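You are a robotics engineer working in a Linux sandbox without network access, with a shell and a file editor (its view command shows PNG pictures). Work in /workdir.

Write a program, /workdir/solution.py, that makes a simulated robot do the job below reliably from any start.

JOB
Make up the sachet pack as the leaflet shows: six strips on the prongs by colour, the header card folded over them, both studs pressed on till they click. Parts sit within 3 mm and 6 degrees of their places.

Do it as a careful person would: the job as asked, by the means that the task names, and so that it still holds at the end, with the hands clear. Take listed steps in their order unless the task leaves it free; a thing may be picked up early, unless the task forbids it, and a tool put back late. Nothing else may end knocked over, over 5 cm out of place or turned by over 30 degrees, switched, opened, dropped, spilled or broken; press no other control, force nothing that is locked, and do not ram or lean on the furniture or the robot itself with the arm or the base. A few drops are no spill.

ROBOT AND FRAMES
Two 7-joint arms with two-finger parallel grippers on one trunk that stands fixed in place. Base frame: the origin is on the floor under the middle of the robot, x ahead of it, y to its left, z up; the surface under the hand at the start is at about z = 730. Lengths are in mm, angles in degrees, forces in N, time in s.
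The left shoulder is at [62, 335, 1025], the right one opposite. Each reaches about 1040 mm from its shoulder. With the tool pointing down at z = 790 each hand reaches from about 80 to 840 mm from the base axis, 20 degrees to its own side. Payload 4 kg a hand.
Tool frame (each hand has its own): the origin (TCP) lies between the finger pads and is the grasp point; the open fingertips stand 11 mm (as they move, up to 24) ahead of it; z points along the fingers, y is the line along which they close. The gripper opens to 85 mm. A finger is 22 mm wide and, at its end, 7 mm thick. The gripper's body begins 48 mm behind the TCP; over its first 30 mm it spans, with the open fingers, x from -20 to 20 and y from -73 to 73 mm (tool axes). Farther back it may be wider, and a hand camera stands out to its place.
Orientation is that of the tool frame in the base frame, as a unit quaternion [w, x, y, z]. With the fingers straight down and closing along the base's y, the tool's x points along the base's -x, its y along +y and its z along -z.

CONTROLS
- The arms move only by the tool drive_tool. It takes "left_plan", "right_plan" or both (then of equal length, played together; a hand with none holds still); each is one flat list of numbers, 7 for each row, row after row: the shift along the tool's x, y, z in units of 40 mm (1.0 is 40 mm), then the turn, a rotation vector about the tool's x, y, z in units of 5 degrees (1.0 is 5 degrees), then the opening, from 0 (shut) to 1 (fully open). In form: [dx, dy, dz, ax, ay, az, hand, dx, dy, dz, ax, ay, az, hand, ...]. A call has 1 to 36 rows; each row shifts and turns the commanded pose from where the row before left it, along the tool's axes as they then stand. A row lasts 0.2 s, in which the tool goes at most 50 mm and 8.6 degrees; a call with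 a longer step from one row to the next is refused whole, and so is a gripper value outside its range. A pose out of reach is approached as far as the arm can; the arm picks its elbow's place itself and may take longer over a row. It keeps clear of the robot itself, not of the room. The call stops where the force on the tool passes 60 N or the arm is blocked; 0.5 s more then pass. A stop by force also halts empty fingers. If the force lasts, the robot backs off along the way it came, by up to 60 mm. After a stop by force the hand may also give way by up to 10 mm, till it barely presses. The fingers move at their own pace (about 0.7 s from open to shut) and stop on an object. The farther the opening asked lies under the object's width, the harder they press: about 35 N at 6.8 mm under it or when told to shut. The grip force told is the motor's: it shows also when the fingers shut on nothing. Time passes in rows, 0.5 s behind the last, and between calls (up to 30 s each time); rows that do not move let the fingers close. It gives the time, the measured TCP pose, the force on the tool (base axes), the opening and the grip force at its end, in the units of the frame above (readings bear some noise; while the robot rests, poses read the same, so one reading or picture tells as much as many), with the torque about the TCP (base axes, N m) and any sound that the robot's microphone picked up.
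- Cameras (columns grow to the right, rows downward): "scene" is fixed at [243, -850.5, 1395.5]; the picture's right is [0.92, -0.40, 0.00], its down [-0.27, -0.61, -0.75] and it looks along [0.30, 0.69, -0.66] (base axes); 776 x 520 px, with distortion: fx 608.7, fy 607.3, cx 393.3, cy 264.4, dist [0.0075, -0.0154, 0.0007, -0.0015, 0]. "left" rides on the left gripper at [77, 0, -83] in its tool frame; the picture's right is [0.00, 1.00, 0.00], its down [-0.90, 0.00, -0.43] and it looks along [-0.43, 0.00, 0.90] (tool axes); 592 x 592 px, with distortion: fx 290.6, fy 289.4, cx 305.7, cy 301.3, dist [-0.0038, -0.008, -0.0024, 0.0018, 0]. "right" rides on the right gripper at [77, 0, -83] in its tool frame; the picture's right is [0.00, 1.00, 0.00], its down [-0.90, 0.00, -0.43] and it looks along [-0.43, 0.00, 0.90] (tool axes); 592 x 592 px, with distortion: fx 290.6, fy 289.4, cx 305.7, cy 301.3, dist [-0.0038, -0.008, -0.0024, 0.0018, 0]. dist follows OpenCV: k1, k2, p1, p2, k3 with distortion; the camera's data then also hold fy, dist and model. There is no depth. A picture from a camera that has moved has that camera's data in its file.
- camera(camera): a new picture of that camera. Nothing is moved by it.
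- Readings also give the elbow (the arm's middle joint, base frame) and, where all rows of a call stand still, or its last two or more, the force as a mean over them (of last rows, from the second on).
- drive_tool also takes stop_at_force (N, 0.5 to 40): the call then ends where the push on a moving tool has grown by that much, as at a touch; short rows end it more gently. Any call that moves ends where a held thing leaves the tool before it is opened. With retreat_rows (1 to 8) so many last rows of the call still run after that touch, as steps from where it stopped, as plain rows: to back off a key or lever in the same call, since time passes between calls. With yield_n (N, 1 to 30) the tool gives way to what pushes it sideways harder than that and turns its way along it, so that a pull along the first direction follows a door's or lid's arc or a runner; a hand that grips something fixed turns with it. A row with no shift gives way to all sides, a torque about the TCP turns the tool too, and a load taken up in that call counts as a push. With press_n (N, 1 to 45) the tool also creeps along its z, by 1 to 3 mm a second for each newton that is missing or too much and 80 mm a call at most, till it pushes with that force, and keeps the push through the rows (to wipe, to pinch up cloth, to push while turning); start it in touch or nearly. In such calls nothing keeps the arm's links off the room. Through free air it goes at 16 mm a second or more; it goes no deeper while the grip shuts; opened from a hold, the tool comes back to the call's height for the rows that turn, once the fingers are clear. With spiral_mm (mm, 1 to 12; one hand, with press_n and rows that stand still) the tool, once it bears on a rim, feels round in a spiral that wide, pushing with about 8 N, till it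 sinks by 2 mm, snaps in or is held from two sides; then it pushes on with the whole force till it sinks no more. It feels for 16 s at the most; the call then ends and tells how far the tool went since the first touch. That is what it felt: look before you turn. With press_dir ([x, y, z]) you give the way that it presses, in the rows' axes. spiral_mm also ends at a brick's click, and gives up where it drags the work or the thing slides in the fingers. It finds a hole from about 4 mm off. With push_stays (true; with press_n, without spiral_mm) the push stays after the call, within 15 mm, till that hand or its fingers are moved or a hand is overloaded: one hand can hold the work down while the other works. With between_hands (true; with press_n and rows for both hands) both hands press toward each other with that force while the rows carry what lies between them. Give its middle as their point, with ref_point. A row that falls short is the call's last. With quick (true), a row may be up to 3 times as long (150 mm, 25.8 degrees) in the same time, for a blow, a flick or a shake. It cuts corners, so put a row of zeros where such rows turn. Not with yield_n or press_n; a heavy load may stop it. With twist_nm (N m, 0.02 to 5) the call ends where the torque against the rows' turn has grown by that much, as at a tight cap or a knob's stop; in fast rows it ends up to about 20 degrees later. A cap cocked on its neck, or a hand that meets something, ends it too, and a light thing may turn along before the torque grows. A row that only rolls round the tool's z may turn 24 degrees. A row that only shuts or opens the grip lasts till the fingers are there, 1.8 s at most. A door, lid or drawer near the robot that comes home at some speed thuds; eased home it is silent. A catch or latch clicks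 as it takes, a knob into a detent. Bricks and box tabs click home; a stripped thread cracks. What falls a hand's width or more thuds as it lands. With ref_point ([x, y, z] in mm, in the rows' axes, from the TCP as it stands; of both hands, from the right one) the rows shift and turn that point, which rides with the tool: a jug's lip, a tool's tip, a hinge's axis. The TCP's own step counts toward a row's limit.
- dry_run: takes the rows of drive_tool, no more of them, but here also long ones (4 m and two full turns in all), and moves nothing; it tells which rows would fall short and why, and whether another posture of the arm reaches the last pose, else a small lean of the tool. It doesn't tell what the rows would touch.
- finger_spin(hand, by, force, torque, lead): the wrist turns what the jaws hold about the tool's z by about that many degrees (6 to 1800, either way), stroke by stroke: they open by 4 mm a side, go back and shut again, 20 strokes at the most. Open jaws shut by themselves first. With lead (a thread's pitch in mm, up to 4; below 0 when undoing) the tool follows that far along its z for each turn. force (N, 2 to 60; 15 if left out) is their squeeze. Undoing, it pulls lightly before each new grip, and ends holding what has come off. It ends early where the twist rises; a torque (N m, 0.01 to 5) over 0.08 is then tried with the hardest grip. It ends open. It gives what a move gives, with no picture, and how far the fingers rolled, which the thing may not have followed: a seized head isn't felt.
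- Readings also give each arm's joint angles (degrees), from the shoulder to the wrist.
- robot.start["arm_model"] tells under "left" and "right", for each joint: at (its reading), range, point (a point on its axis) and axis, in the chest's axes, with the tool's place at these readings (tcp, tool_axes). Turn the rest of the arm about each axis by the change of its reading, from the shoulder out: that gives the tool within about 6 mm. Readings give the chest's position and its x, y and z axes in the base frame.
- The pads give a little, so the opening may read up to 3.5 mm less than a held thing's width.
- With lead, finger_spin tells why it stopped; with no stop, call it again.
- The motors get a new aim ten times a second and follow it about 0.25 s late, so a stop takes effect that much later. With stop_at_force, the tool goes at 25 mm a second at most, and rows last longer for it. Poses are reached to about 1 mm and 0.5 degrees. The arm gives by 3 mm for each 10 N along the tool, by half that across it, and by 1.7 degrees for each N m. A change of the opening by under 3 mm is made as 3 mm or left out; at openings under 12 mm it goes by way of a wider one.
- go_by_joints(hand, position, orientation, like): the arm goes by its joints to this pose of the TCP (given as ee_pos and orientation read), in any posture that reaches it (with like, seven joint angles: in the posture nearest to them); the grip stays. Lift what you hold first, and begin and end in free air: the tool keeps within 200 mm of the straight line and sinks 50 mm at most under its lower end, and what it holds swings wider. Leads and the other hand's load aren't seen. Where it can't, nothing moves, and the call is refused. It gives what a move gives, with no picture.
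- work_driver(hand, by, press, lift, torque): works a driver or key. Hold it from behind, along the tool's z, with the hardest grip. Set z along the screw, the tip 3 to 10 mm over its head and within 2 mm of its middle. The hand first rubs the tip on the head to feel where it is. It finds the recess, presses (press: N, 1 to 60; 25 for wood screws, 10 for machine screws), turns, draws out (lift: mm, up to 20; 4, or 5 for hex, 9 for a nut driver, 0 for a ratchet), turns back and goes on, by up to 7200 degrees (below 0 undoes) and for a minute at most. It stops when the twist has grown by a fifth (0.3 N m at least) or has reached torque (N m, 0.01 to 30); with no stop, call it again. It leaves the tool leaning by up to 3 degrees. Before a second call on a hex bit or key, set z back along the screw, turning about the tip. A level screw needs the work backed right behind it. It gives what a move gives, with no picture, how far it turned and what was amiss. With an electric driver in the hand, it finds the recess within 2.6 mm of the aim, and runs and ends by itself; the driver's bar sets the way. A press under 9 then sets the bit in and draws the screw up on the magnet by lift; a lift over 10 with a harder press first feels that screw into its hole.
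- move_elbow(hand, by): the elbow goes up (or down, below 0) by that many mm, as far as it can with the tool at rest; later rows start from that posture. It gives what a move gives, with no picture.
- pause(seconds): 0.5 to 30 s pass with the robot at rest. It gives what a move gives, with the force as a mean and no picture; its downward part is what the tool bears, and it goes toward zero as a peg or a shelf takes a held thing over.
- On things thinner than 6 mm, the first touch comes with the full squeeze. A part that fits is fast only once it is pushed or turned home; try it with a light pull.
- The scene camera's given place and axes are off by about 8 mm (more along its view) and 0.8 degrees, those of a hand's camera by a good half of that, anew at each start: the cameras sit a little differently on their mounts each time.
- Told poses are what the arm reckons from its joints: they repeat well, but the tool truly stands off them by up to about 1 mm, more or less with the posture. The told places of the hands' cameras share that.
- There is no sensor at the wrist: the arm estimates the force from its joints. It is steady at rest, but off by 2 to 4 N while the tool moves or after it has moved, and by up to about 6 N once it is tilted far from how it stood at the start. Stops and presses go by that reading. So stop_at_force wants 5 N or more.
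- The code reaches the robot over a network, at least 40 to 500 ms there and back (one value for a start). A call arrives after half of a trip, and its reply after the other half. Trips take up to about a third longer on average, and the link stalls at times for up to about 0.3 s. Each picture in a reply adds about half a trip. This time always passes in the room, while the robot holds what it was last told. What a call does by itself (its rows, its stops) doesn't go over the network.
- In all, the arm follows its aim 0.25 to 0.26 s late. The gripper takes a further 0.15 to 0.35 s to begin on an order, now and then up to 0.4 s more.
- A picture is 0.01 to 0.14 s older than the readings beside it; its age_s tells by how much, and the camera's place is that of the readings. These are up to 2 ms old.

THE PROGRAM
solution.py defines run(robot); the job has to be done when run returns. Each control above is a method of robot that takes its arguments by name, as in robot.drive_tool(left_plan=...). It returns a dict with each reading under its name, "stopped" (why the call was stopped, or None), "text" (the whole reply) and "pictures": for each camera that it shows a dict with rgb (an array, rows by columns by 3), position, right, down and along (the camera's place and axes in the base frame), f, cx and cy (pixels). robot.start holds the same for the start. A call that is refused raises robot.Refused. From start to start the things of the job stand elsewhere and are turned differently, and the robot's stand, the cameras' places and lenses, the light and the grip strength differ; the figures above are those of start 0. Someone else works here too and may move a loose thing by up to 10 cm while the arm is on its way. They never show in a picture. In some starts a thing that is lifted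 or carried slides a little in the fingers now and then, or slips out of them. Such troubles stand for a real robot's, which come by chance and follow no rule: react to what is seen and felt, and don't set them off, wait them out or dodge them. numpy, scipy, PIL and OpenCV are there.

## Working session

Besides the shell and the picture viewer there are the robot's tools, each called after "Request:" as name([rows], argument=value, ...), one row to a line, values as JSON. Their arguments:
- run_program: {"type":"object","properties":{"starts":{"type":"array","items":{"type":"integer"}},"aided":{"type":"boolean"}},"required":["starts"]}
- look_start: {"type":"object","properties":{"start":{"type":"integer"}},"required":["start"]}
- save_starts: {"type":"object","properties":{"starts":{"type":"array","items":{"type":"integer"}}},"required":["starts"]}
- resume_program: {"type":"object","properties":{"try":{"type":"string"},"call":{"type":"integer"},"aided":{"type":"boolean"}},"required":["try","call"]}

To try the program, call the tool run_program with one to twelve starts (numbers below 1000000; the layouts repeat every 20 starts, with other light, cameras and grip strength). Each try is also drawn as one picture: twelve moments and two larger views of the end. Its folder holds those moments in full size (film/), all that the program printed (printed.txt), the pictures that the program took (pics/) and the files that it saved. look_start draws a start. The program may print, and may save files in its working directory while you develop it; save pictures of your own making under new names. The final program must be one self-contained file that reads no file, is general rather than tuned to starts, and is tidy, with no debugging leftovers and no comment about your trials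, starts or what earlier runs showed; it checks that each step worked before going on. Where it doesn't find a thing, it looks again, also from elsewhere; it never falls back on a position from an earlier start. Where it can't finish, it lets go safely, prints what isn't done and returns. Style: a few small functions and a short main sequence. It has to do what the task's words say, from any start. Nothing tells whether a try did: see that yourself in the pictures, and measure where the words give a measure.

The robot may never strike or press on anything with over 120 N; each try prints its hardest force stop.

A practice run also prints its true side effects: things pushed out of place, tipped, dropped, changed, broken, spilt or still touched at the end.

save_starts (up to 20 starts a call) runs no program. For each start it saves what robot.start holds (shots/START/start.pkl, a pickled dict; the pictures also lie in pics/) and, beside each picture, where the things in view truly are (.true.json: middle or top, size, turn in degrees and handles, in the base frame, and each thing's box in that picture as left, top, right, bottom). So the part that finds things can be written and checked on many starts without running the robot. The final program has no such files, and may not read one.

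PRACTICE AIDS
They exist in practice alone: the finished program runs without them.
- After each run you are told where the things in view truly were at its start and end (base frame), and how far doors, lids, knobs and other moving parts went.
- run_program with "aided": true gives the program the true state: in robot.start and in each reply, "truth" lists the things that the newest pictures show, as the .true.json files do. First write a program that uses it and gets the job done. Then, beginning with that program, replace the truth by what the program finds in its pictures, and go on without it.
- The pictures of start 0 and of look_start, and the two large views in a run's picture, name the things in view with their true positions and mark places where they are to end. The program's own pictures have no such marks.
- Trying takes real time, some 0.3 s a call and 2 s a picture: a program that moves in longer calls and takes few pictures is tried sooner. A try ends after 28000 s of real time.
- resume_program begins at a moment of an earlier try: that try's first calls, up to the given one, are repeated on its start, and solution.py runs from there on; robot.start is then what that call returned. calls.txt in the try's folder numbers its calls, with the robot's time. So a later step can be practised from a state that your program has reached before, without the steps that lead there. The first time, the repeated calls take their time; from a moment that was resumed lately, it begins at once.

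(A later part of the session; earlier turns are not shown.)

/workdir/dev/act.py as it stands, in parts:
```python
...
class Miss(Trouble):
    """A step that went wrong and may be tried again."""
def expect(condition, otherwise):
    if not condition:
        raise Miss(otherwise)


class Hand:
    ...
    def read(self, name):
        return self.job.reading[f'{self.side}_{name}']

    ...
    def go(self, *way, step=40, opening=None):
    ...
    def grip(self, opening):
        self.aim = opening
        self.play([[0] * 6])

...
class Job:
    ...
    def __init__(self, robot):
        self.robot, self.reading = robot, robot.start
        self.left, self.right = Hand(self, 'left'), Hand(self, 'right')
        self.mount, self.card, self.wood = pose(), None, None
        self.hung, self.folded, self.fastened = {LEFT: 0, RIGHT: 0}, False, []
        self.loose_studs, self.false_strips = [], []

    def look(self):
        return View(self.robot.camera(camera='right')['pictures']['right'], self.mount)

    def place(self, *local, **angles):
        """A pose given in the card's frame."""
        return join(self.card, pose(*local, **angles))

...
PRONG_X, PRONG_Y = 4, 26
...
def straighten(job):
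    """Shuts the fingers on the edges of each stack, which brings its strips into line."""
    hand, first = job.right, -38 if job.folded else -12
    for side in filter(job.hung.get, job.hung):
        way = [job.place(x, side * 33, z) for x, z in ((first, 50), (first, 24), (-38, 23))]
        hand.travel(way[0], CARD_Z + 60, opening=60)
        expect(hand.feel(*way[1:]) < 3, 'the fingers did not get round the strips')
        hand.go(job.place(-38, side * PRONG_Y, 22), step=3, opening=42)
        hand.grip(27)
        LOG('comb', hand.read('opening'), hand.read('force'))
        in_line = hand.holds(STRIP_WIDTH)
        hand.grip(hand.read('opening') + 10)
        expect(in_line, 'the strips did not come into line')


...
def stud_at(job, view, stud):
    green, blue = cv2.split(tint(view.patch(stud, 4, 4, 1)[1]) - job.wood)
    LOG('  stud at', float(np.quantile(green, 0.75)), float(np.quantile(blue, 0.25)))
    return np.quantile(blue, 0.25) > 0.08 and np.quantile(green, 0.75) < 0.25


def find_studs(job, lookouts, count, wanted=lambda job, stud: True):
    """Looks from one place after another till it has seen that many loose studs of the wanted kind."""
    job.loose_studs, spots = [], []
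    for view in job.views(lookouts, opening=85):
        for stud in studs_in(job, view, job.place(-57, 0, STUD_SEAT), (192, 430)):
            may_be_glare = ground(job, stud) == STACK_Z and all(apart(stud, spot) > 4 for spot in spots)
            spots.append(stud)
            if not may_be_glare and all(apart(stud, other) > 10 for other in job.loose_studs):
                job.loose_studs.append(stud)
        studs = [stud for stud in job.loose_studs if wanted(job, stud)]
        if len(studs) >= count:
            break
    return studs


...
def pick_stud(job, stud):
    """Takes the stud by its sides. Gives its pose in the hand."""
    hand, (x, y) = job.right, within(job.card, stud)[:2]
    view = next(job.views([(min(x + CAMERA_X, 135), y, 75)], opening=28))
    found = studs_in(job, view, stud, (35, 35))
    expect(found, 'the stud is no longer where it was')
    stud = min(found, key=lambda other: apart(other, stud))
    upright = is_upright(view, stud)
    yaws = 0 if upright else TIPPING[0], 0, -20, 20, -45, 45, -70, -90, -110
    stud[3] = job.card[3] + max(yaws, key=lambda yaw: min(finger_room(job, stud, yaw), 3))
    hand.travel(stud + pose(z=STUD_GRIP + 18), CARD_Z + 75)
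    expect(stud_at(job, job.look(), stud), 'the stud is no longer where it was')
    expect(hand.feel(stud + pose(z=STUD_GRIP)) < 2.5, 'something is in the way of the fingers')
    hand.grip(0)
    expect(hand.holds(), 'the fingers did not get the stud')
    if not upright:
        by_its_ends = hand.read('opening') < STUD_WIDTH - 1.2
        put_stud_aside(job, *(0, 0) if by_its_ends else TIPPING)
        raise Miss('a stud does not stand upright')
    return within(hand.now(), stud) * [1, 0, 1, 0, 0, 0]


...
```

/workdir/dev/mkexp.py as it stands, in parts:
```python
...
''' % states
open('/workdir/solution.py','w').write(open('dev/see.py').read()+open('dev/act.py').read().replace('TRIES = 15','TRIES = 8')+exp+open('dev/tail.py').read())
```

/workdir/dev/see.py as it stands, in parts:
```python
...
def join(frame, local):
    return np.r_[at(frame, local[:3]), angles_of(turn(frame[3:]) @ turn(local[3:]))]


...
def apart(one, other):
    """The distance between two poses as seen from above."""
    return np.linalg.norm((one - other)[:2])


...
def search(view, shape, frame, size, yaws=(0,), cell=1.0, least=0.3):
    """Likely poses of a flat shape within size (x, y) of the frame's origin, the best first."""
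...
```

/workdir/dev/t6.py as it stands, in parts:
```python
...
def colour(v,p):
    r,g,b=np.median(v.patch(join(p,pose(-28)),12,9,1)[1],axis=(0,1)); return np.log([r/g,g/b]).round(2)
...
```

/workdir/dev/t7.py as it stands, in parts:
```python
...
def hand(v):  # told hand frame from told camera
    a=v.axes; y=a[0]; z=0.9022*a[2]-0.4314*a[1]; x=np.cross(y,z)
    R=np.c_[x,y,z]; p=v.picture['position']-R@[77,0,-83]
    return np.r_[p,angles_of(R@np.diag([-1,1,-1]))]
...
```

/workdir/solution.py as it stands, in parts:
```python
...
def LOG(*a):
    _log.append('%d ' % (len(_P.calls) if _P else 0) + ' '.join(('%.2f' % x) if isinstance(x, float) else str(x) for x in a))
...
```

View /workdir/v/a.png

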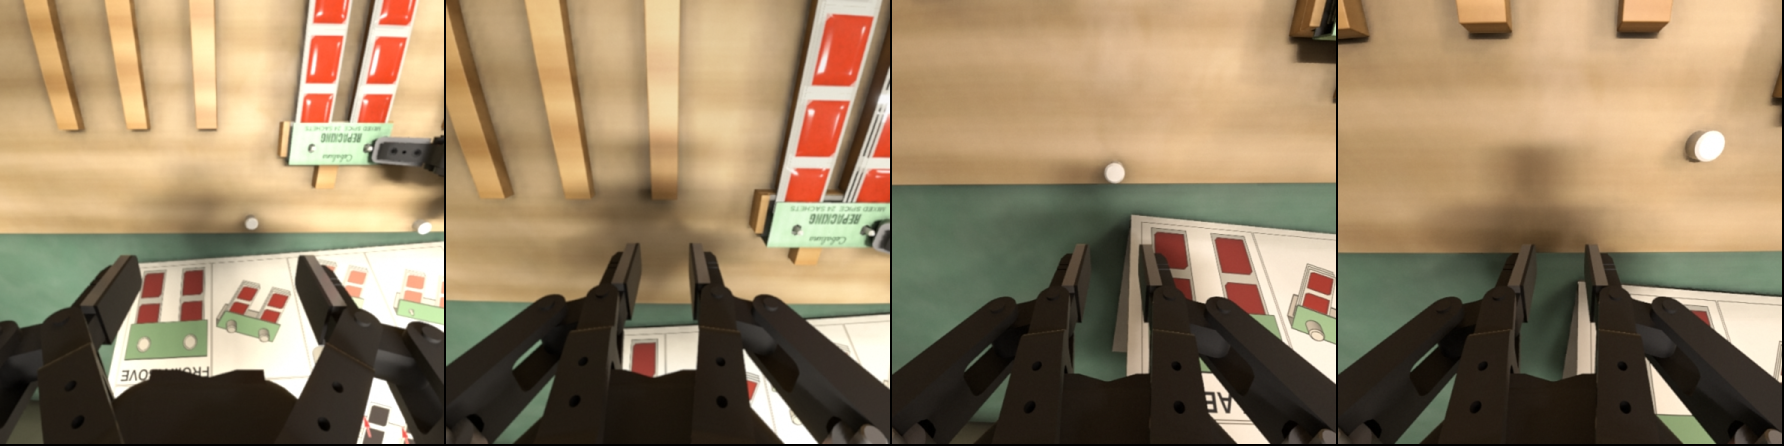

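```bash
cd /workdir && python - <<'E'
p='dev/act.py'; s=open(p).read()
def rep(a,b):
    global s
    assert s.count(a)==1,(s.count(a),a); s=s.replace(a,b)
rep("""        hand.go(job.place(-38, side * PRONG_Y, 22), step=3, opening=42)
""","""        hand.grip(45)
        hand.go(job.place(-38, side * PRONG_Y, 22), step=3)
""")
rep("self.loose_studs, self.false_strips = [], []","self.loose_studs, self.false_studs, self.false_strips = [], [], []")
rep("""            if not may_be_glare and all(apart(stud, other) > 10 for other in job.loose_studs):
                job.loose_studs.append(stud)
        studs = [stud for stud in job.loose_studs if wanted(job, stud)]
        if len(studs) >= count:
            break
    return studs
""","""            if not may_be_glare and all(apart(stud, other) > 10 for other in job.loose_studs + job.false_studs):
                job.loose_studs.append(stud)
        studs = [stud for stud in job.loose_studs if wanted(job, stud)]
        if len(studs) >= count:
            return studs
    job.false_studs = []
    return studs


def expect_stud(job, stud, is_there):
    \"\"\"Gives up on a stud that a closer look doesn't show, and passes over that spot in the next search.\"\"\"
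    if not is_there:
        job.false_studs.append(stud)
        raise Miss('the stud is no longer where it was')
""")
rep("""    expect(found, 'the stud is no longer where it was')
""","""    expect_stud(job, stud, found)
""")
rep("""    expect(stud_at(job, job.look(), stud), 'the stud is no longer where it was')
""","""    expect_stud(job, stud, stud_at(job, job.look(), stud))
""")
open(p,'w').write(s)
E
cat > dev/final.py <<'E'
import re, ast
head = '''"""Makes up the sachet pack.

The right hand's camera finds the header card and is calibrated on its holes. The right hand hangs the strips on the
prongs, colour by colour. The left hand folds the card and keeps it down while the right presses on the first stud;
the second follows. Each step is checked by sight, grip or sound, and is started afresh when it goes wrong.
"""
'''
s = open('dev/see.py').read() + open('dev/act.py').read()
s = ''.join(l for l in s.splitlines(True) if not l.strip().startswith('LOG('))
assert 'LOG' not in s
s = head + s
ast.parse(s)
open('solution.py', 'w').write(s)
tree = ast.parse(s)
names = [n.id for n in ast.walk(tree) if isinstance(n, ast.Name) and isinstance(n.ctx, ast.Load)] + [n.attr for n in ast.walk(tree) if isinstance(n, ast.Attribute)]
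for n in ast.walk(tree):
    if isinstance(n, (ast.FunctionDef, ast.ClassDef)) and n.name not in names and n.name not in ('run', '__init__'): print('unused def', n.name)
    if isinstance(n, ast.FunctionDef):
        loads = {m.id for m in ast.walk(n) if isinstance(m, ast.Name) and isinstance(m.ctx, ast.Load)}
        for m in ast.walk(n):
            if isinstance(m, ast.Name) and isinstance(m.ctx, ast.Store) and m.id not in loads and m.id != '_': print('unused var', n.name, m.id)
            if isinstance(m, ast.arg) and m.arg not in loads: print('unused arg', n.name, m.arg)
for n in tree.body:
    if isinstance(n, ast.Assign):
        for m in ast.walk(n):
            if isinstance(m, ast.Name) and isinstance(m.ctx, ast.Store) and m.id not in names: print('unused const', m.id)
print(len(s.splitlines()), 'lines; longest', max(map(len, s.splitlines())))
E
python dev/final.py && python -c "import solution" && sed -n 175,192p solution.py
```

```text
1054 lines; longest 119
    """The share of the shape's points that lie on an edge."""
    return (abs(misfit(view, edges(view, shape, frame, 1.5), frame)) < 1.3).sum() / len(shape)


def fit(view, shape, guess, play, reaches=(3, 1.5, 1)):
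    """Lays the shape on its edges; play tells how far each part of the guess may be off."""
    change = np.zeros(6)
    for reach in reaches:
        seen = edges(view, shape, guess + change * play, reach)
        change = least_squares(lambda c: np.r_[misfit(view, seen, guess + c * play), 0.5 * c], change,
                               loss='cauchy', f_scale=0.5 * reach).x
    return guess + change * play


def dark_spot(view, frame):
    """The pixel in the middle of the dark spot near the frame's origin."""
    points, colours = view.patch(frame, 28, 28, 0.25)
    weight = np.maximum(0.8 * np.median(colours.mean(2)) - colours.mean(2), 0) + 1e-9
```

Request:
run_program(starts=[310,311,312,313,314,315,316,317,318,319,321,322])

```text
start 310: the program ran to its end; ended at 410 s after 285 calls; force stops 0; side effects: none; picture: runs/041_start310/film.png
truly, at the start (base frame, mm): pepper strip middle [450.0, -155.0, 754.0], turned -90.0 degrees; pepper strip middle [450.0, -473.0, 754.0], turned -90.0 degrees; turmeric strip middle [450.0, -87.0, 754.0], turned -90.0 degrees; turmeric strip middle [450.0, -541.0, 754.0], turned -90.0 degrees; chilli strip middle [450.0, -19.0, 754.0], turned -90.0 degrees; chilli strip middle [450.0, -405.0, 754.0], turned -90.0 degrees; fastener stud middle [530.0, -180.0, 746.0], turned -90.0 degrees; fastener stud middle [554.0, -407.0, 746.0], turned -61.0 degrees; header card middle [476.0, -280.0, 764.0], turned -90.0 degrees; header card spine middle [501.0, -280.0, 755.0], turned to -0.0 degrees (shut 90.0, open 0.0); header card front middle [526.0, -280.0, 755.0], turned to -0.0 degrees (shut 90.0, open 0.0); second sachet of the other chilli strip middle [402.0, -405.0, 754.0], turned to 0.0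 degrees (shut -60.0, open 60.0); third sachet of the other chilli strip middle [362.0, -405.0, 754.0], turned to -0.0 degrees (shut -60.0, open 60.0); second sachet of the other pepper strip middle [402.0, -473.0, 754.0], turned to 0.0 degrees (shut -60.0, open 60.0); sachet pack work board middle [405.0, -280.0, 744.0], turned -90.0 degrees; third sachet of the other pepper strip middle [362.0, -473.0, 754.0], turned to -0.0 degrees (shut -60.0, open 60.0)
truly, at the end (base frame, mm): pepper strip middle [461.0, -253.0, 757.0], turned -90.0 degrees; pepper strip middle [461.0, -305.0, 757.0], turned -90.0 degrees; turmeric strip middle [461.0, -253.0, 761.0], turned -90.0 degrees; turmeric strip middle [461.0, -305.0, 761.0], turned -90.0 degrees; chilli strip middle [461.0, -253.0, 765.0], turned -90.0 degrees; chilli strip middle [461.0, -305.0, 765.0], turned -90.0 degrees; fastener stud middle [480.0, -254.0, 776.0], turned -90.0 degrees; fastener stud middle [480.0, -306.0, 776.0], turned -60.0 degrees; second sachet of the first chilli strip middle [413.0, -253.0, 765.0], turned to 0.0 degrees (shut -60.0, open 60.0); header card front middle [476.0, -280.0, 769.0], turned to 89.1 degrees (shut 90.0, open 0.0); second sachet of the first turmeric strip middle [413.0, -253.0, 761.0], turned to 0.0 degrees (shut -60.0, open 60.0); third sachet of the first chilli strip middle [373.0, -253.0, 765.0], turned to -0.0 degrees (shut -60.0, open 60.0); second sachet of the other chilli strip middle [413.0, -305.0, 765.0], turned to 0.0 degrees (shut -60.0, open 60.0); second sachet of the first pepper strip middle [413.0, -253.0, 757.0], turned to 0.0 degrees (shut -60.0, open 60.0); third sachet of the first turmeric strip middle [373.0, -253.0, 761.0], turned to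 -0.0 degrees (shut -60.0, open 60.0); second sachet of the other turmeric strip middle [413.0, -305.0, 761.0], turned to 0.0 degrees (shut -60.0, open 60.0)
truly, parts that move: header card spine turns from 90 (shut) to 0 (open) degrees: -0 at the start, -0 to 98.8 on the way, 90 at the end; header card front turns from 90 (shut) to 0 (open) degrees: -0 at the start, -0 to 99.3 on the way, 89.1 at the end; second sachet of the other chilli strip turns from -60 (shut) to 60 (open) degrees: 0 at the start, -0.9 to 57.3 on the way, 0 at the end; third sachet of the other chilli strip turns from -60 (shut) to 60 (open) degrees: -0 at the start, -9.6 to 16 on the way, -0 at the end; second sachet of the other pepper strip turns from -60 (shut) to 60 (open) degrees: 0 at the start, -0.3 to 59 on the way, 0 at the end; third sachet of the other pepper strip turns from -60 (shut) to 60 (open) degrees: -0 at the start, -9.2 to 16.7 on the way, -0 at the end; second sachet of the first pepper strip turns from -60 (shut) to 60 (open) degrees: 0 at the start, -1.9 to 57.7 on the way, 0 at the end; kitchen scale tare button slides from 0 (shut) to 2 (open) mm: -0 at the start, -0 to -0 on the way, -0 at the end

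start 311: the program ran to its end; ended at 378 s after 274 calls; force stops 0; side effects: none; picture: runs/041_start311/film.png
truly, at the start (base frame, mm): pepper strip middle [450.0, -105.0, 754.0], turned -90.0 degrees; pepper strip middle [450.0, -423.0, 754.0], turned -90.0 degrees; turmeric strip middle [450.0, -37.0, 754.0], turned -90.0 degrees; turmeric strip middle [450.0, -491.0, 754.0], turned -90.0 degrees; chilli strip middle [450.0, 31.0, 754.0], turned -90.0 degrees; chilli strip middle [450.0, -355.0, 754.0], turned -90.0 degrees; fastener stud middle [542.0, -61.0, 746.0], turned 45.0 degrees; fastener stud middle [574.0, -246.0, 746.0], turned -155.0 degrees; header card middle [476.0, -230.0, 764.0], turned -90.0 degrees; header card spine middle [501.0, -230.0, 755.0], turned to -0.0 degrees (shut 90.0, open 0.0); header card front middle [526.0, -230.0, 755.0], turned to -0.0 degrees (shut 90.0, open 0.0); second sachet of the other chilli strip middle [402.0, -355.0, 754.0], turned to 0.0 degrees (shut -60.0, open 60.0); sachet pack work board middle [405.0, -230.0, 744.0], turned -90.0 degrees; third sachet of the other chilli strip middle [362.0, -355.0, 754.0], turned to -0.0 degrees (shut -60.0, open 60.0); second sachet of the first chilli strip middle [402.0, 31.0, 754.0], turned to 0.0 degrees (shut -60.0, open 60.0); third sachet of the first chilli strip middle [362.0, 31.0, 754.0], turned to -0.0 degrees (shut -60.0, open 60.0)
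truly, at the end (base frame, mm): pepper strip middle [461.0, -205.0, 757.0], turned -90.0 degrees; pepper strip middle [461.0, -257.0, 757.0], turned -90.0 degrees; turmeric strip middle [461.0, -205.0, 761.0], turned -90.0 degrees; turmeric strip middle [461.0, -257.0, 761.0], turned -90.0 degrees; chilli strip middle [461.0, -204.0, 765.0], turned -90.0 degrees; chilli strip middle [461.0, -257.0, 765.0], turned -90.0 degrees; fastener stud middle [480.0, -204.0, 776.0], turned 45.0 degrees; fastener stud middle [480.0, -256.0, 776.0], turned -154.0 degrees; second sachet of the other chilli strip middle [413.0, -257.0, 765.0], turned to 0.0 degrees (shut -60.0, open 60.0); header card front middle [477.0, -230.0, 769.0], turned to 92.4 degrees (shut 90.0, open 0.0); second sachet of the first chilli strip middle [413.0, -205.0, 765.0], turned to 0.0 degrees (shut -60.0, open 60.0); second sachet of the other turmeric strip middle [413.0, -257.0, 761.0], turned to 0.0 degrees (shut -60.0, open 60.0); third sachet of the other chilli strip middle [373.0, -257.0, 765.0], turned to -0.0 degrees (shut -60.0, open 60.0); second sachet of the first turmeric strip middle [413.0, -205.0, 761.0], turned to 0.0 degrees (shut -60.0, open 60.0); second sachet of the other pepper strip middle [413.0, -257.0, 757.0], turned to 0.0 degrees (shut -60.0, open 60.0); third sachet of the first chilli strip middle [373.0, -205.0, 765.0], turned to -0.0 degrees (shut -60.0, open 60.0)
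truly, parts that move: header card spine turns from 90 (shut) to 0 (open) degrees: -0 at the start, -0 to 97.5 on the way, 86.6 at the end; header card front turns from 90 (shut) to 0 (open) degrees: -0 at the start, -0 to 104.2 on the way, 92.4 at the end; second sachet of the other chilli strip turns from -60 (shut) to 60 (open) degrees: 0 at the start, -0.6 to 57.4 on the way, 0 at the end; third sachet of the other chilli strip turns from -60 (shut) to 60 (open) degrees: -0 at the start, -9.3 to 15.9 on the way, -0 at the end; second sachet of the first chilli strip turns from -60 (shut) to 60 (open) degrees: 0 at the start, -7 to 58.9 on the way, 0 at the end; third sachet of the first chilli strip turns from -60 (shut) to 60 (open) degrees: -0 at the start, -9.4 to 16.7 on the way, -0 at the end; kitchen scale tare button slides from 0 (shut) to 2 (open) mm: -0 at the start, -0 to -0 on the way, -0 at the end; second sachet of the first pepper strip turns from -60 (shut) to 60 (open) degrees: 0 at the start, -2.3 to 58.9 on the way, 0 at the end

start 312: the program ran to its end; ended at 495 s after 288 calls; force stops 0; side effects: none; picture: runs/041_start312/film.png
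truly, at the start (base frame, mm): pepper strip middle [450.0, -205.0, 754.0], turned -90.0 degrees; pepper strip middle [450.0, -523.0, 754.0], turned -90.0 degrees; turmeric strip middle [450.0, -137.0, 754.0], turned -90.0 degrees; turmeric strip middle [450.0, -591.0, 754.0], turned -90.0 degrees; chilli strip middle [450.0, -69.0, 754.0], turned -90.0 degrees; chilli strip middle [450.0, -455.0, 754.0], turned -90.0 degrees; fastener stud middle [548.0, -198.0, 746.0], turned 92.0 degrees; fastener stud middle [551.0, -446.0, 746.0], turned -136.0 degrees; third sachet of the first chilli strip middle [362.0, -69.0, 754.0], turned to -0.0 degrees (shut -60.0, open 60.0); second sachet of the first chilli strip middle [402.0, -69.0, 754.0], turned to 0.0 degrees (shut -60.0, open 60.0); last sachet of the first chilli strip middle [322.0, -69.0, 754.0], turned to 0.0 degrees (shut -60.0, open 60.0); third sachet of the first turmeric strip middle [362.0, -137.0, 754.0], turned to -0.0 degrees (shut -60.0, open 60.0); second sachet of the first turmeric strip middle [402.0, -137.0, 754.0], turned to 0.0 degrees (shut -60.0, open 60.0); last sachet of the first turmeric strip middle [322.0, -137.0, 754.0], turned to 0.0 degrees (shut -60.0, open 60.0); third sachet of the first pepper strip middle [362.0, -205.0, 754.0], turned to -0.0 degrees (shut -60.0, open 60.0); second sachet of the first pepper strip middle [402.0, -205.0, 754.0], turned to 0.0 degrees (shut -60.0, open 60.0)
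truly, at the end (base frame, mm): pepper strip middle [460.0, -303.0, 757.0], turned -90.0 degrees; pepper strip middle [461.0, -356.0, 757.0], turned -90.0 degrees; turmeric strip middle [461.0, -304.0, 761.0], turned -90.0 degrees; turmeric strip middle [460.0, -356.0, 761.0], turned -90.0 degrees; chilli strip middle [461.0, -304.0, 765.0], turned -90.0 degrees; chilli strip middle [461.0, -356.0, 765.0], turned -90.0 degrees; fastener stud middle [480.0, -304.0, 776.0], turned 93.0 degrees; fastener stud middle [480.0, -356.0, 776.0], turned -135.0 degrees; second sachet of the first chilli strip middle [413.0, -304.0, 765.0], turned to 0.0 degrees (shut -60.0, open 60.0); second sachet of the first turmeric strip middle [412.0, -304.0, 761.0], turned to 0.0 degrees (shut -60.0, open 60.0); third sachet of the first chilli strip middle [373.0, -304.0, 765.0], turned to -0.0 degrees (shut -60.0, open 60.0); header card front middle [476.0, -330.0, 769.0], turned to 90.7 degrees (shut 90.0, open 0.0); second sachet of the first pepper strip middle [412.0, -304.0, 757.0], turned to 0.0 degrees (shut -60.0, open 60.0); third sachet of the first turmeric strip middle [372.0, -304.0, 761.0], turned to -0.0 degrees (shut -60.0, open 60.0); third sachet of the first pepper strip middle [372.0, -304.0, 757.0], turned to -0.0 degrees (shut -60.0, open 60.0); second sachet of the other chilli strip middle [413.0, -356.0, 765.0], turned to 0.0 degrees (shut -60.0, open 60.0)
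truly, parts that move: third sachet of the first chilli strip turns from -60 (shut) to 60 (open) degrees: -0 at the start, -9.7 to 16.7 on the way, -0 at the end; second sachet of the first chilli strip turns from -60 (shut) to 60 (open) degrees: 0 at the start, -7.1 to 58.9 on the way, 0 at the end; last sachet of the first chilli strip turns from -60 (shut) to 60 (open) degrees: 0 at the start, 0 to 3.4 on the way, 3.4 at the end; third sachet of the first turmeric strip turns from -60 (shut) to 60 (open) degrees: -0 at the start, -9.3 to 16.7 on the way, -0 at the end; second sachet of the first turmeric strip turns from -60 (shut) to 60 (open) degrees: 0 at the start, -6.2 to 59 on the way, 0 at the end; last sachet of the first turmeric strip turns from -60 (shut) to 60 (open) degrees: 0 at the start, 0 to 3.4 on the way, 0 at the end; third sachet of the first pepper strip turns from -60 (shut) to 60 (open) degrees: -0 at the start, -9.7 to 16.5 on the way, -0 at the end; second sachet of the first pepper strip turns from -60 (shut) to 60 (open) degrees: 0 at the start, -2.5 to 58.6 on the way, 0 at the end

start 313: the program ran to its end; ended at 352 s after 274 calls; force stops 0; side effects: none; picture: runs/041_start313/film.png
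truly, at the start (base frame, mm): pepper strip middle [450.0, -55.0, 754.0], turned -90.0 degrees; pepper strip middle [450.0, -373.0, 754.0], turned -90.0 degrees; turmeric strip middle [450.0, 13.0, 754.0], turned -90.0 degrees; turmeric strip middle [450.0, -441.0, 754.0], turned -90.0 degrees; chilli strip middle [450.0, 81.0, 754.0], turned -90.0 degrees; chilli strip middle [450.0, -305.0, 754.0], turned -90.0 degrees; fastener stud middle [516.0, -38.0, 746.0], turned -12.0 degrees; fastener stud middle [546.0, -329.0, 746.0], turned 91.0 degrees; second sachet of the first chilli strip middle [402.0, 81.0, 754.0], turned to 0.0 degrees (shut -60.0, open 60.0); header card middle [476.0, -180.0, 764.0], turned -90.0 degrees; third sachet of the first chilli strip middle [362.0, 81.0, 754.0], turned to -0.0 degrees (shut -60.0, open 60.0); header card spine middle [501.0, -180.0, 755.0], turned to -0.0 degrees (shut 90.0, open 0.0); second sachet of the other chilli strip middle [402.0, -305.0, 754.0], turned to 0.0 degrees (shut -60.0, open 60.0); header card front middle [526.0, -180.0, 755.0], turned to -0.0 degrees (shut 90.0, open 0.0); second sachet of the first turmeric strip middle [402.0, 13.0, 754.0], turned to 0.0 degrees (shut -60.0, open 60.0); third sachet of the other chilli strip middle [362.0, -305.0, 754.0], turned to -0.0 degrees (shut -60.0, open 60.0)
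truly, at the end (base frame, mm): pepper strip middle [460.0, -153.0, 757.0], turned -90.0 degrees; pepper strip middle [460.0, -205.0, 757.0], turned -90.0 degrees; turmeric strip middle [461.0, -153.0, 761.0], turned -90.0 degrees; turmeric strip middle [460.0, -205.0, 761.0], turned -90.0 degrees; chilli strip middle [460.0, -153.0, 765.0], turned -90.0 degrees; chilli strip middle [460.0, -205.0, 765.0], turned -90.0 degrees; fastener stud middle [480.0, -154.0, 776.0], turned -11.0 degrees; fastener stud middle [480.0, -206.0, 776.0], turned 91.0 degrees; second sachet of the other chilli strip middle [412.0, -204.0, 765.0], turned to 0.0 degrees (shut -60.0, open 60.0); second sachet of the other turmeric strip middle [412.0, -204.0, 761.0], turned to 0.0 degrees (shut -60.0, open 60.0); header card front middle [476.0, -180.0, 769.0], turned to 87.6 degrees (shut 90.0, open 0.0); third sachet of the other chilli strip middle [372.0, -204.0, 765.0], turned to -0.0 degrees (shut -60.0, open 60.0); second sachet of the other pepper strip middle [412.0, -204.0, 757.0], turned to 0.0 degrees (shut -60.0, open 60.0); third sachet of the other turmeric strip middle [372.0, -204.0, 761.0], turned to -0.0 degrees (shut -60.0, open 60.0); second sachet of the first chilli strip middle [412.0, -153.0, 765.0], turned to 0.0 degrees (shut -60.0, open 60.0); third sachet of the other pepper strip middle [372.0, -204.0, 757.0], turned to -0.0 degrees (shut -60.0, open 60.0)
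truly, parts that move: second sachet of the first chilli strip turns from -60 (shut) to 60 (open) degrees: 0 at the start, -6.2 to 58.7 on the way, 0 at the end; third sachet of the first chilli strip turns from -60 (shut) to 60 (open) degrees: -0 at the start, -9.8 to 16.6 on the way, -0 at the end; header card spine turns from 90 (shut) to 0 (open) degrees: -0 at the start, -0 to 97.5 on the way, 91.4 at the end; second sachet of the other chilli strip turns from -60 (shut) to 60 (open) degrees: 0 at the start, -1 to 57.3 on the way, 0 at the end; header card front turns from 90 (shut) to 0 (open) degrees: -0 at the start, -0 to 92.7 on the way, 87.6 at the end; second sachet of the first turmeric strip turns from -60 (shut) to 60 (open) degrees: 0 at the start, -5.5 to 57.9 on the way, 0 at the end; third sachet of the other chilli strip turns from -60 (shut) to 60 (open) degrees: -0 at the start, -9.4 to 16 on the way, -0 at the end; second sachet of the other pepper strip turns from -60 (shut) to 60 (open) degrees: 0 at the start, -0.6 to 57.7 on the way, 0 at the end

start 314: the program ran to its end; ended at 92 s after 49 calls; force stops 0; side effects: none; picture: runs/041_start314/film.png
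truly, at the start (base frame, mm): pepper strip middle [450.0, -105.0, 754.0], turned -90.0 degrees; pepper strip middle [450.0, -423.0, 754.0], turned -90.0 degrees; turmeric strip middle [450.0, -37.0, 754.0], turned -90.0 degrees; turmeric strip middle [450.0, -491.0, 754.0], turned -90.0 degrees; chilli strip middle [450.0, 31.0, 754.0], turned -90.0 degrees; chilli strip middle [450.0, -355.0, 754.0], turned -90.0 degrees; fastener stud middle [553.0, -82.0, 746.0], turned -43.0 degrees; fastener stud middle [570.0, -271.0, 746.0], turned -118.0 degrees; second sachet of the first chilli strip middle [402.0, 31.0, 754.0], turned to 0.0 degrees (shut -60.0, open 60.0); third sachet of the first chilli strip middle [362.0, 31.0, 754.0], turned to -0.0 degrees (shut -60.0, open 60.0); second sachet of the first turmeric strip middle [402.0, -37.0, 754.0], turned to 0.0 degrees (shut -60.0, open 60.0); last sachet of the first chilli strip middle [322.0, 31.0, 754.0], turned to 0.0 degrees (shut -60.0, open 60.0); third sachet of the first turmeric strip middle [362.0, -37.0, 754.0], turned to -0.0 degrees (shut -60.0, open 60.0); second sachet of the other chilli strip middle [402.0, -355.0, 754.0], turned to 0.0 degrees (shut -60.0, open 60.0); header card middle [476.0, -230.0, 764.0], turned -90.0 degrees; second sachet of the first pepper strip middle [402.0, -105.0, 754.0], turned to 0.0 degrees (shut -60.0, open 60.0)
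truly, at the end (base frame, mm): pepper strip middle [450.0, -105.0, 754.0], turned -90.0 degrees; pepper strip middle [450.0, -423.0, 754.0], turned -90.0 degrees; turmeric strip middle [450.0, -37.0, 754.0], turned -90.0 degrees; turmeric strip middle [450.0, -491.0, 754.0], turned -90.0 degrees; chilli strip middle [450.0, 31.0, 754.0], turned -90.0 degrees; chilli strip middle [450.0, -355.0, 754.0], turned -90.0 degrees; fastener stud middle [553.0, -82.0, 746.0], turned -43.0 degrees; fastener stud middle [570.0, -271.0, 746.0], turned -118.0 degrees; header card middle [476.0, -230.0, 764.0], turned -90.0 degrees; header card spine middle [501.0, -230.0, 755.0], turned to -0.0 degrees (shut 90.0, open 0.0); header card front middle [526.0, -230.0, 755.0], turned to -0.0 degrees (shut 90.0, open 0.0); sachet pack work board middle [405.0, -230.0, 744.0], turned -90.0 degrees; second sachet of the other chilli strip middle [402.0, -355.0, 754.0], turned to 0.0 degrees (shut -60.0, open 60.0); third sachet of the other chilli strip middle [362.0, -355.0, 754.0], turned to -0.0 degrees (shut -60.0, open 60.0); kitchen scale tare button middle [564.0, 395.0, 779.0], slid to -0.0 (shut 0.0, open 2.0); second sachet of the first pepper strip middle [402.0, -105.0, 754.0], turned to 0.0 degrees (shut -60.0, open 60.0)
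truly, parts that move: second sachet of the first chilli strip turns from -60 (shut) to 60 (open) degrees: 0 at the start, 0 to 0 on the way, 0 at the end; third sachet of the first chilli strip turns from -60 (shut) to 60 (open) degrees: -0 at the start, -0 to -0 on the way, -0 at the end; second sachet of the first turmeric strip turns from -60 (shut) to 60 (open) degrees: 0 at the start, 0 to 0 on the way, 0 at the end; last sachet of the first chilli strip turns from -60 (shut) to 60 (open) degrees: 0 at the start, 0 to 0 on the way, 0 at the end; third sachet of the first turmeric strip turns from -60 (shut) to 60 (open) degrees: -0 at the start, -0 to -0 on the way, -0 at the end; second sachet of the other chilli strip turns from -60 (shut) to 60 (open) degrees: 0 at the start, 0 to 0 on the way, 0 at the end; second sachet of the first pepper strip turns from -60 (shut) to 60 (open) degrees: 0 at the start, 0 to 0 on the way, 0 at the end; kitchen scale tare button slides from 0 (shut) to 2 (open) mm: -0 at the start, -0 to -0 on the way, -0 at the end
Stopped, as the card could not be measured. Not done: finding the card, the pepper strips, the turmeric strips, the chilli strips, the fold with the first stud, the second stud, lining up the strips, the last check

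start 315: the program ran to its end; ended at 376 s after 284 calls; force stops 0; side effects: none; picture: runs/041_start315/film.png
truly, at the start (base frame, mm): pepper strip middle [450.0, -105.0, 754.0], turned -90.0 degrees; pepper strip middle [450.0, -423.0, 754.0], turned -90.0 degrees; turmeric strip middle [450.0, -37.0, 754.0], turned -90.0 degrees; turmeric strip middle [450.0, -491.0, 754.0], turned -90.0 degrees; chilli strip middle [450.0, 31.0, 754.0], turned -90.0 degrees; chilli strip middle [450.0, -355.0, 754.0], turned -90.0 degrees; fastener stud middle [542.0, -92.0, 746.0], turned 141.0 degrees; fastener stud middle [576.0, -388.0, 746.0], turned -154.0 degrees; second sachet of the first chilli strip middle [402.0, 31.0, 754.0], turned to 0.0 degrees (shut -60.0, open 60.0); third sachet of the first chilli strip middle [362.0, 31.0, 754.0], turned to -0.0 degrees (shut -60.0, open 60.0); second sachet of the first turmeric strip middle [402.0, -37.0, 754.0], turned to 0.0 degrees (shut -60.0, open 60.0); second sachet of the other chilli strip middle [402.0, -355.0, 754.0], turned to 0.0 degrees (shut -60.0, open 60.0); third sachet of the other chilli strip middle [362.0, -355.0, 754.0], turned to -0.0 degrees (shut -60.0, open 60.0); last sachet of the first chilli strip middle [322.0, 31.0, 754.0], turned to 0.0 degrees (shut -60.0, open 60.0); third sachet of the first turmeric strip middle [362.0, -37.0, 754.0], turned to -0.0 degrees (shut -60.0, open 60.0); second sachet of the other pepper strip middle [402.0, -423.0, 754.0], turned to 0.0 degrees (shut -60.0, open 60.0)
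truly, at the end (base frame, mm): pepper strip middle [461.0, -204.0, 757.0], turned -89.0 degrees; turmeric strip middle [461.0, -204.0, 761.0], turned -90.0 degrees; chilli strip middle [461.0, -204.0, 765.0], turned -90.0 degrees; chilli strip middle [460.0, -257.0, 765.0], turned -90.0 degrees; fastener stud middle [480.0, -204.0, 776.0], turned 141.0 degrees; fastener stud middle [480.0, -256.0, 776.0], turned -154.0 degrees; second sachet of the other chilli strip middle [412.0, -257.0, 765.0], turned to 0.0 degrees (shut -60.0, open 60.0); header card front middle [477.0, -230.0, 769.0], turned to 91.7 degrees (shut 90.0, open 0.0); second sachet of the first chilli strip middle [413.0, -204.0, 765.0], turned to 0.0 degrees (shut -60.0, open 60.0); third sachet of the other chilli strip middle [372.0, -256.0, 765.0], turned to -0.0 degrees (shut -60.0, open 60.0); second sachet of the first turmeric strip middle [413.0, -204.0, 761.0], turned to 0.0 degrees (shut -60.0, open 60.0); third sachet of the first chilli strip middle [373.0, -204.0, 765.0], turned to -0.0 degrees (shut -60.0, open 60.0); header card middle [476.0, -230.0, 764.0], turned -90.0 degrees; header card spine middle [495.0, -230.0, 762.0], turned to 87.4 degrees (shut 90.0, open 0.0); second sachet of the first pepper strip middle [413.0, -205.0, 757.0], turned to 0.0 degrees (shut -60.0, open 60.0); third sachet of the first turmeric strip middle [373.0, -204.0, 761.0], turned to -0.0 degrees (shut -60.0, open 60.0)
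truly, parts that move: second sachet of the first chilli strip turns from -60 (shut) to 60 (open) degrees: 0 at the start, -6.3 to 57.7 on the way, 0 at the end; third sachet of the first chilli strip turns from -60 (shut) to 60 (open) degrees: -0 at the start, -9.1 to 16 on the way, -0 at the end; second sachet of the first turmeric strip turns from -60 (shut) to 60 (open) degrees: 0 at the start, -6.1 to 57.7 on the way, 0 at the end; second sachet of the other chilli strip turns from -60 (shut) to 60 (open) degrees: 0 at the start, -0.7 to 58.9 on the way, 0 at the end; third sachet of the other chilli strip turns from -60 (shut) to 60 (open) degrees: -0 at the start, -9.3 to 16.7 on the way, -0 at the end; last sachet of the first chilli strip turns from -60 (shut) to 60 (open) degrees: 0 at the start, 0 to 3.3 on the way, 3.3 at the end; third sachet of the first turmeric strip turns from -60 (shut) to 60 (open) degrees: -0 at the start, -9.1 to 16.1 on the way, -0 at the end; second sachet of the other pepper strip turns from -60 (shut) to 60 (open) degrees: 0 at the start, -0.6 to 57.5 on the way, 0 at the end

start 316: the program ran to its end; ended at 458 s after 293 calls; force stops 0; side effects: none; picture: runs/041_start316/film.png
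truly, at the start (base frame, mm): pepper strip middle [450.0, -105.0, 754.0], turned -90.0 degrees; pepper strip middle [450.0, -423.0, 754.0], turned -90.0 degrees; turmeric strip middle [450.0, -37.0, 754.0], turned -90.0 degrees; turmeric strip middle [450.0, -491.0, 754.0], turned -90.0 degrees; chilli strip middle [450.0, 31.0, 754.0], turned -90.0 degrees; chilli strip middle [450.0, -355.0, 754.0], turned -90.0 degrees; fastener stud middle [575.0, -98.0, 746.0], turned 125.0 degrees; fastener stud middle [567.0, -307.0, 746.0], turned -130.0 degrees; second sachet of the first chilli strip middle [402.0, 31.0, 754.0], turned to 0.0 degrees (shut -60.0, open 60.0); header card middle [476.0, -230.0, 764.0], turned -90.0 degrees; third sachet of the first chilli strip middle [362.0, 31.0, 754.0], turned to -0.0 degrees (shut -60.0, open 60.0); header card spine middle [501.0, -230.0, 755.0], turned to -0.0 degrees (shut 90.0, open 0.0); second sachet of the first turmeric strip middle [402.0, -37.0, 754.0], turned to 0.0 degrees (shut -60.0, open 60.0); header card front middle [526.0, -230.0, 755.0], turned to -0.0 degrees (shut 90.0, open 0.0); second sachet of the other chilli strip middle [402.0, -355.0, 754.0], turned to 0.0 degrees (shut -60.0, open 60.0); third sachet of the first turmeric strip middle [362.0, -37.0, 754.0], turned to -0.0 degrees (shut -60.0, open 60.0)
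truly, at the end (base frame, mm): pepper strip middle [462.0, -203.0, 757.0], turned -90.0 degrees; pepper strip middle [461.0, -255.0, 757.0], turned -90.0 degrees; turmeric strip middle [461.0, -203.0, 761.0], turned -90.0 degrees; turmeric strip middle [461.0, -255.0, 761.0], turned -90.0 degrees; chilli strip middle [461.0, -203.0, 765.0], turned -90.0 degrees; chilli strip middle [461.0, -255.0, 765.0], turned -90.0 degrees; fastener stud middle [480.0, -204.0, 776.0], turned 125.0 degrees; fastener stud middle [480.0, -256.0, 776.0], turned -130.0 degrees; second sachet of the other chilli strip middle [413.0, -255.0, 765.0], turned to 0.0 degrees (shut -60.0, open 60.0); header card front middle [476.0, -230.0, 769.0], turned to 90.0 degrees (shut 90.0, open 0.0); second sachet of the other turmeric strip middle [413.0, -255.0, 761.0], turned to 0.0 degrees (shut -60.0, open 60.0); second sachet of the first chilli strip middle [413.0, -203.0, 765.0], turned to 0.0 degrees (shut -60.0, open 60.0); third sachet of the other chilli strip middle [373.0, -255.0, 765.0], turned to -0.0 degrees (shut -60.0, open 60.0); second sachet of the first turmeric strip middle [413.0, -203.0, 761.0], turned to 0.0 degrees (shut -60.0, open 60.0); second sachet of the other pepper strip middle [412.0, -255.0, 757.0], turned to 0.0 degrees (shut -60.0, open 60.0); third sachet of the other turmeric strip middle [373.0, -255.0, 761.0], turned to -0.0 degrees (shut -60.0, open 60.0)
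truly, parts that move: second sachet of the first chilli strip turns from -60 (shut) to 60 (open) degrees: 0 at the start, -7.8 to 57.8 on the way, 0 at the end; third sachet of the first chilli strip turns from -60 (shut) to 60 (open) degrees: -0 at the start, -9.7 to 16.1 on the way, -0 at the end; header card spine turns from 90 (shut) to 0 (open) degrees: -0 at the start, -0 to 97.5 on the way, 89.1 at the end; second sachet of the first turmeric strip turns from -60 (shut) to 60 (open) degrees: 0 at the start, -7.5 to 57.6 on the way, 0 at the end; header card front turns from 90 (shut) to 0 (open) degrees: -0 at the start, -0 to 95.4 on the way, 90 at the end; second sachet of the other chilli strip turns from -60 (shut) to 60 (open) degrees: 0 at the start, -0.8 to 57.5 on the way, 0 at the end; third sachet of the first turmeric strip turns from -60 (shut) to 60 (open) degrees: -0 at the start, -9.8 to 16 on the way, -0 at the end; kitchen scale tare button slides from 0 (shut) to 2 (open) mm: -0 at the start, -0 to -0 on the way, -0 at the end

start 317: the program ran to its end; ended at 439 s after 275 calls; force stops 0; side effects: none; picture: runs/041_start317/film.png
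truly, at the start (base frame, mm): pepper strip middle [450.0, -105.0, 754.0], turned -90.0 degrees; pepper strip middle [450.0, -423.0, 754.0], turned -90.0 degrees; turmeric strip middle [450.0, -37.0, 754.0], turned -90.0 degrees; turmeric strip middle [450.0, -491.0, 754.0], turned -90.0 degrees; chilli strip middle [450.0, 31.0, 754.0], turned -90.0 degrees; chilli strip middle [450.0, -355.0, 754.0], turned -90.0 degrees; fastener stud middle [516.0, -157.0, 746.0], turned -143.0 degrees; fastener stud middle [539.0, -382.0, 746.0], turned 23.0 degrees; second sachet of the other pepper strip middle [402.0, -423.0, 754.0], turned to 0.0 degrees (shut -60.0, open 60.0); second sachet of the other turmeric strip middle [402.0, -491.0, 754.0], turned to 0.0 degrees (shut -60.0, open 60.0); second sachet of the other chilli strip middle [402.0, -355.0, 754.0], turned to 0.0 degrees (shut -60.0, open 60.0); third sachet of the other pepper strip middle [362.0, -423.0, 754.0], turned to -0.0 degrees (shut -60.0, open 60.0); third sachet of the other turmeric strip middle [362.0, -491.0, 754.0], turned to -0.0 degrees (shut -60.0, open 60.0); third sachet of the other chilli strip middle [362.0, -355.0, 754.0], turned to -0.0 degrees (shut -60.0, open 60.0); sachet pack leaflet middle [735.0, -273.0, 863.0], turned -82.0 degrees; header card middle [476.0, -230.0, 764.0], turned -90.0 degrees
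truly, at the end (base frame, mm): pepper strip middle [462.0, -203.0, 757.0], turned -90.0 degrees; pepper strip middle [461.0, -255.0, 757.0], turned -91.0 degrees; turmeric strip middle [462.0, -203.0, 761.0], turned -90.0 degrees; turmeric strip middle [461.0, -255.0, 761.0], turned -90.0 degrees; chilli strip middle [462.0, -203.0, 765.0], turned -90.0 degrees; chilli strip middle [461.0, -255.0, 765.0], turned -90.0 degrees; fastener stud middle [480.0, -204.0, 776.0], turned -143.0 degrees; fastener stud middle [480.0, -256.0, 776.0], turned 23.0 degrees; second sachet of the other chilli strip middle [413.0, -255.0, 765.0], turned to 0.0 degrees (shut -60.0, open 60.0); header card front middle [476.0, -230.0, 769.0], turned to 89.0 degrees (shut 90.0, open 0.0); second sachet of the first chilli strip middle [413.0, -203.0, 765.0], turned to 0.0 degrees (shut -60.0, open 60.0); second sachet of the other turmeric strip middle [413.0, -255.0, 761.0], turned to 0.0 degrees (shut -60.0, open 60.0); third sachet of the other chilli strip middle [373.0, -255.0, 765.0], turned to -0.0 degrees (shut -60.0, open 60.0); second sachet of the first turmeric strip middle [413.0, -203.0, 761.0], turned to 0.0 degrees (shut -60.0, open 60.0); second sachet of the other pepper strip middle [413.0, -255.0, 757.0], turned to 0.0 degrees (shut -60.0, open 60.0); third sachet of the first chilli strip middle [373.0, -203.0, 765.0], turned to -0.0 degrees (shut -60.0, open 60.0)
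truly, parts that move: second sachet of the other pepper strip turns from -60 (shut) to 60 (open) degrees: 0 at the start, -0.1 to 57.7 on the way, 0 at the end; second sachet of the other turmeric strip turns from -60 (shut) to 60 (open) degrees: 0 at the start, -0.6 to 57.9 on the way, 0 at the end; second sachet of the other chilli strip turns from -60 (shut) to 60 (open) degrees: 0 at the start, -0.6 to 57.5 on the way, 0 at the end; third sachet of the other pepper strip turns from -60 (shut) to 60 (open) degrees: -0 at the start, -10.7 to 16 on the way, -0 at the end; third sachet of the other turmeric strip turns from -60 (shut) to 60 (open) degrees: -0 at the start, -9.4 to 16.1 on the way, -0 at the end; third sachet of the other chilli strip turns from -60 (shut) to 60 (open) degrees: -0 at the start, -8.9 to 16 on the way, -0 at the end; header card spine turns from 90 (shut) to 0 (open) degrees: -0 at the start, -0 to 97.6 on the way, 90.1 at the end; header card front turns from 90 (shut) to 0 (open) degrees: -0 at the start, -0 to 94.7 on the way, 89 at the end

start 318: the program ran to its end; ended at 476 s after 298 calls; force stops 0; side effects: none; picture: runs/041_start318/film.png
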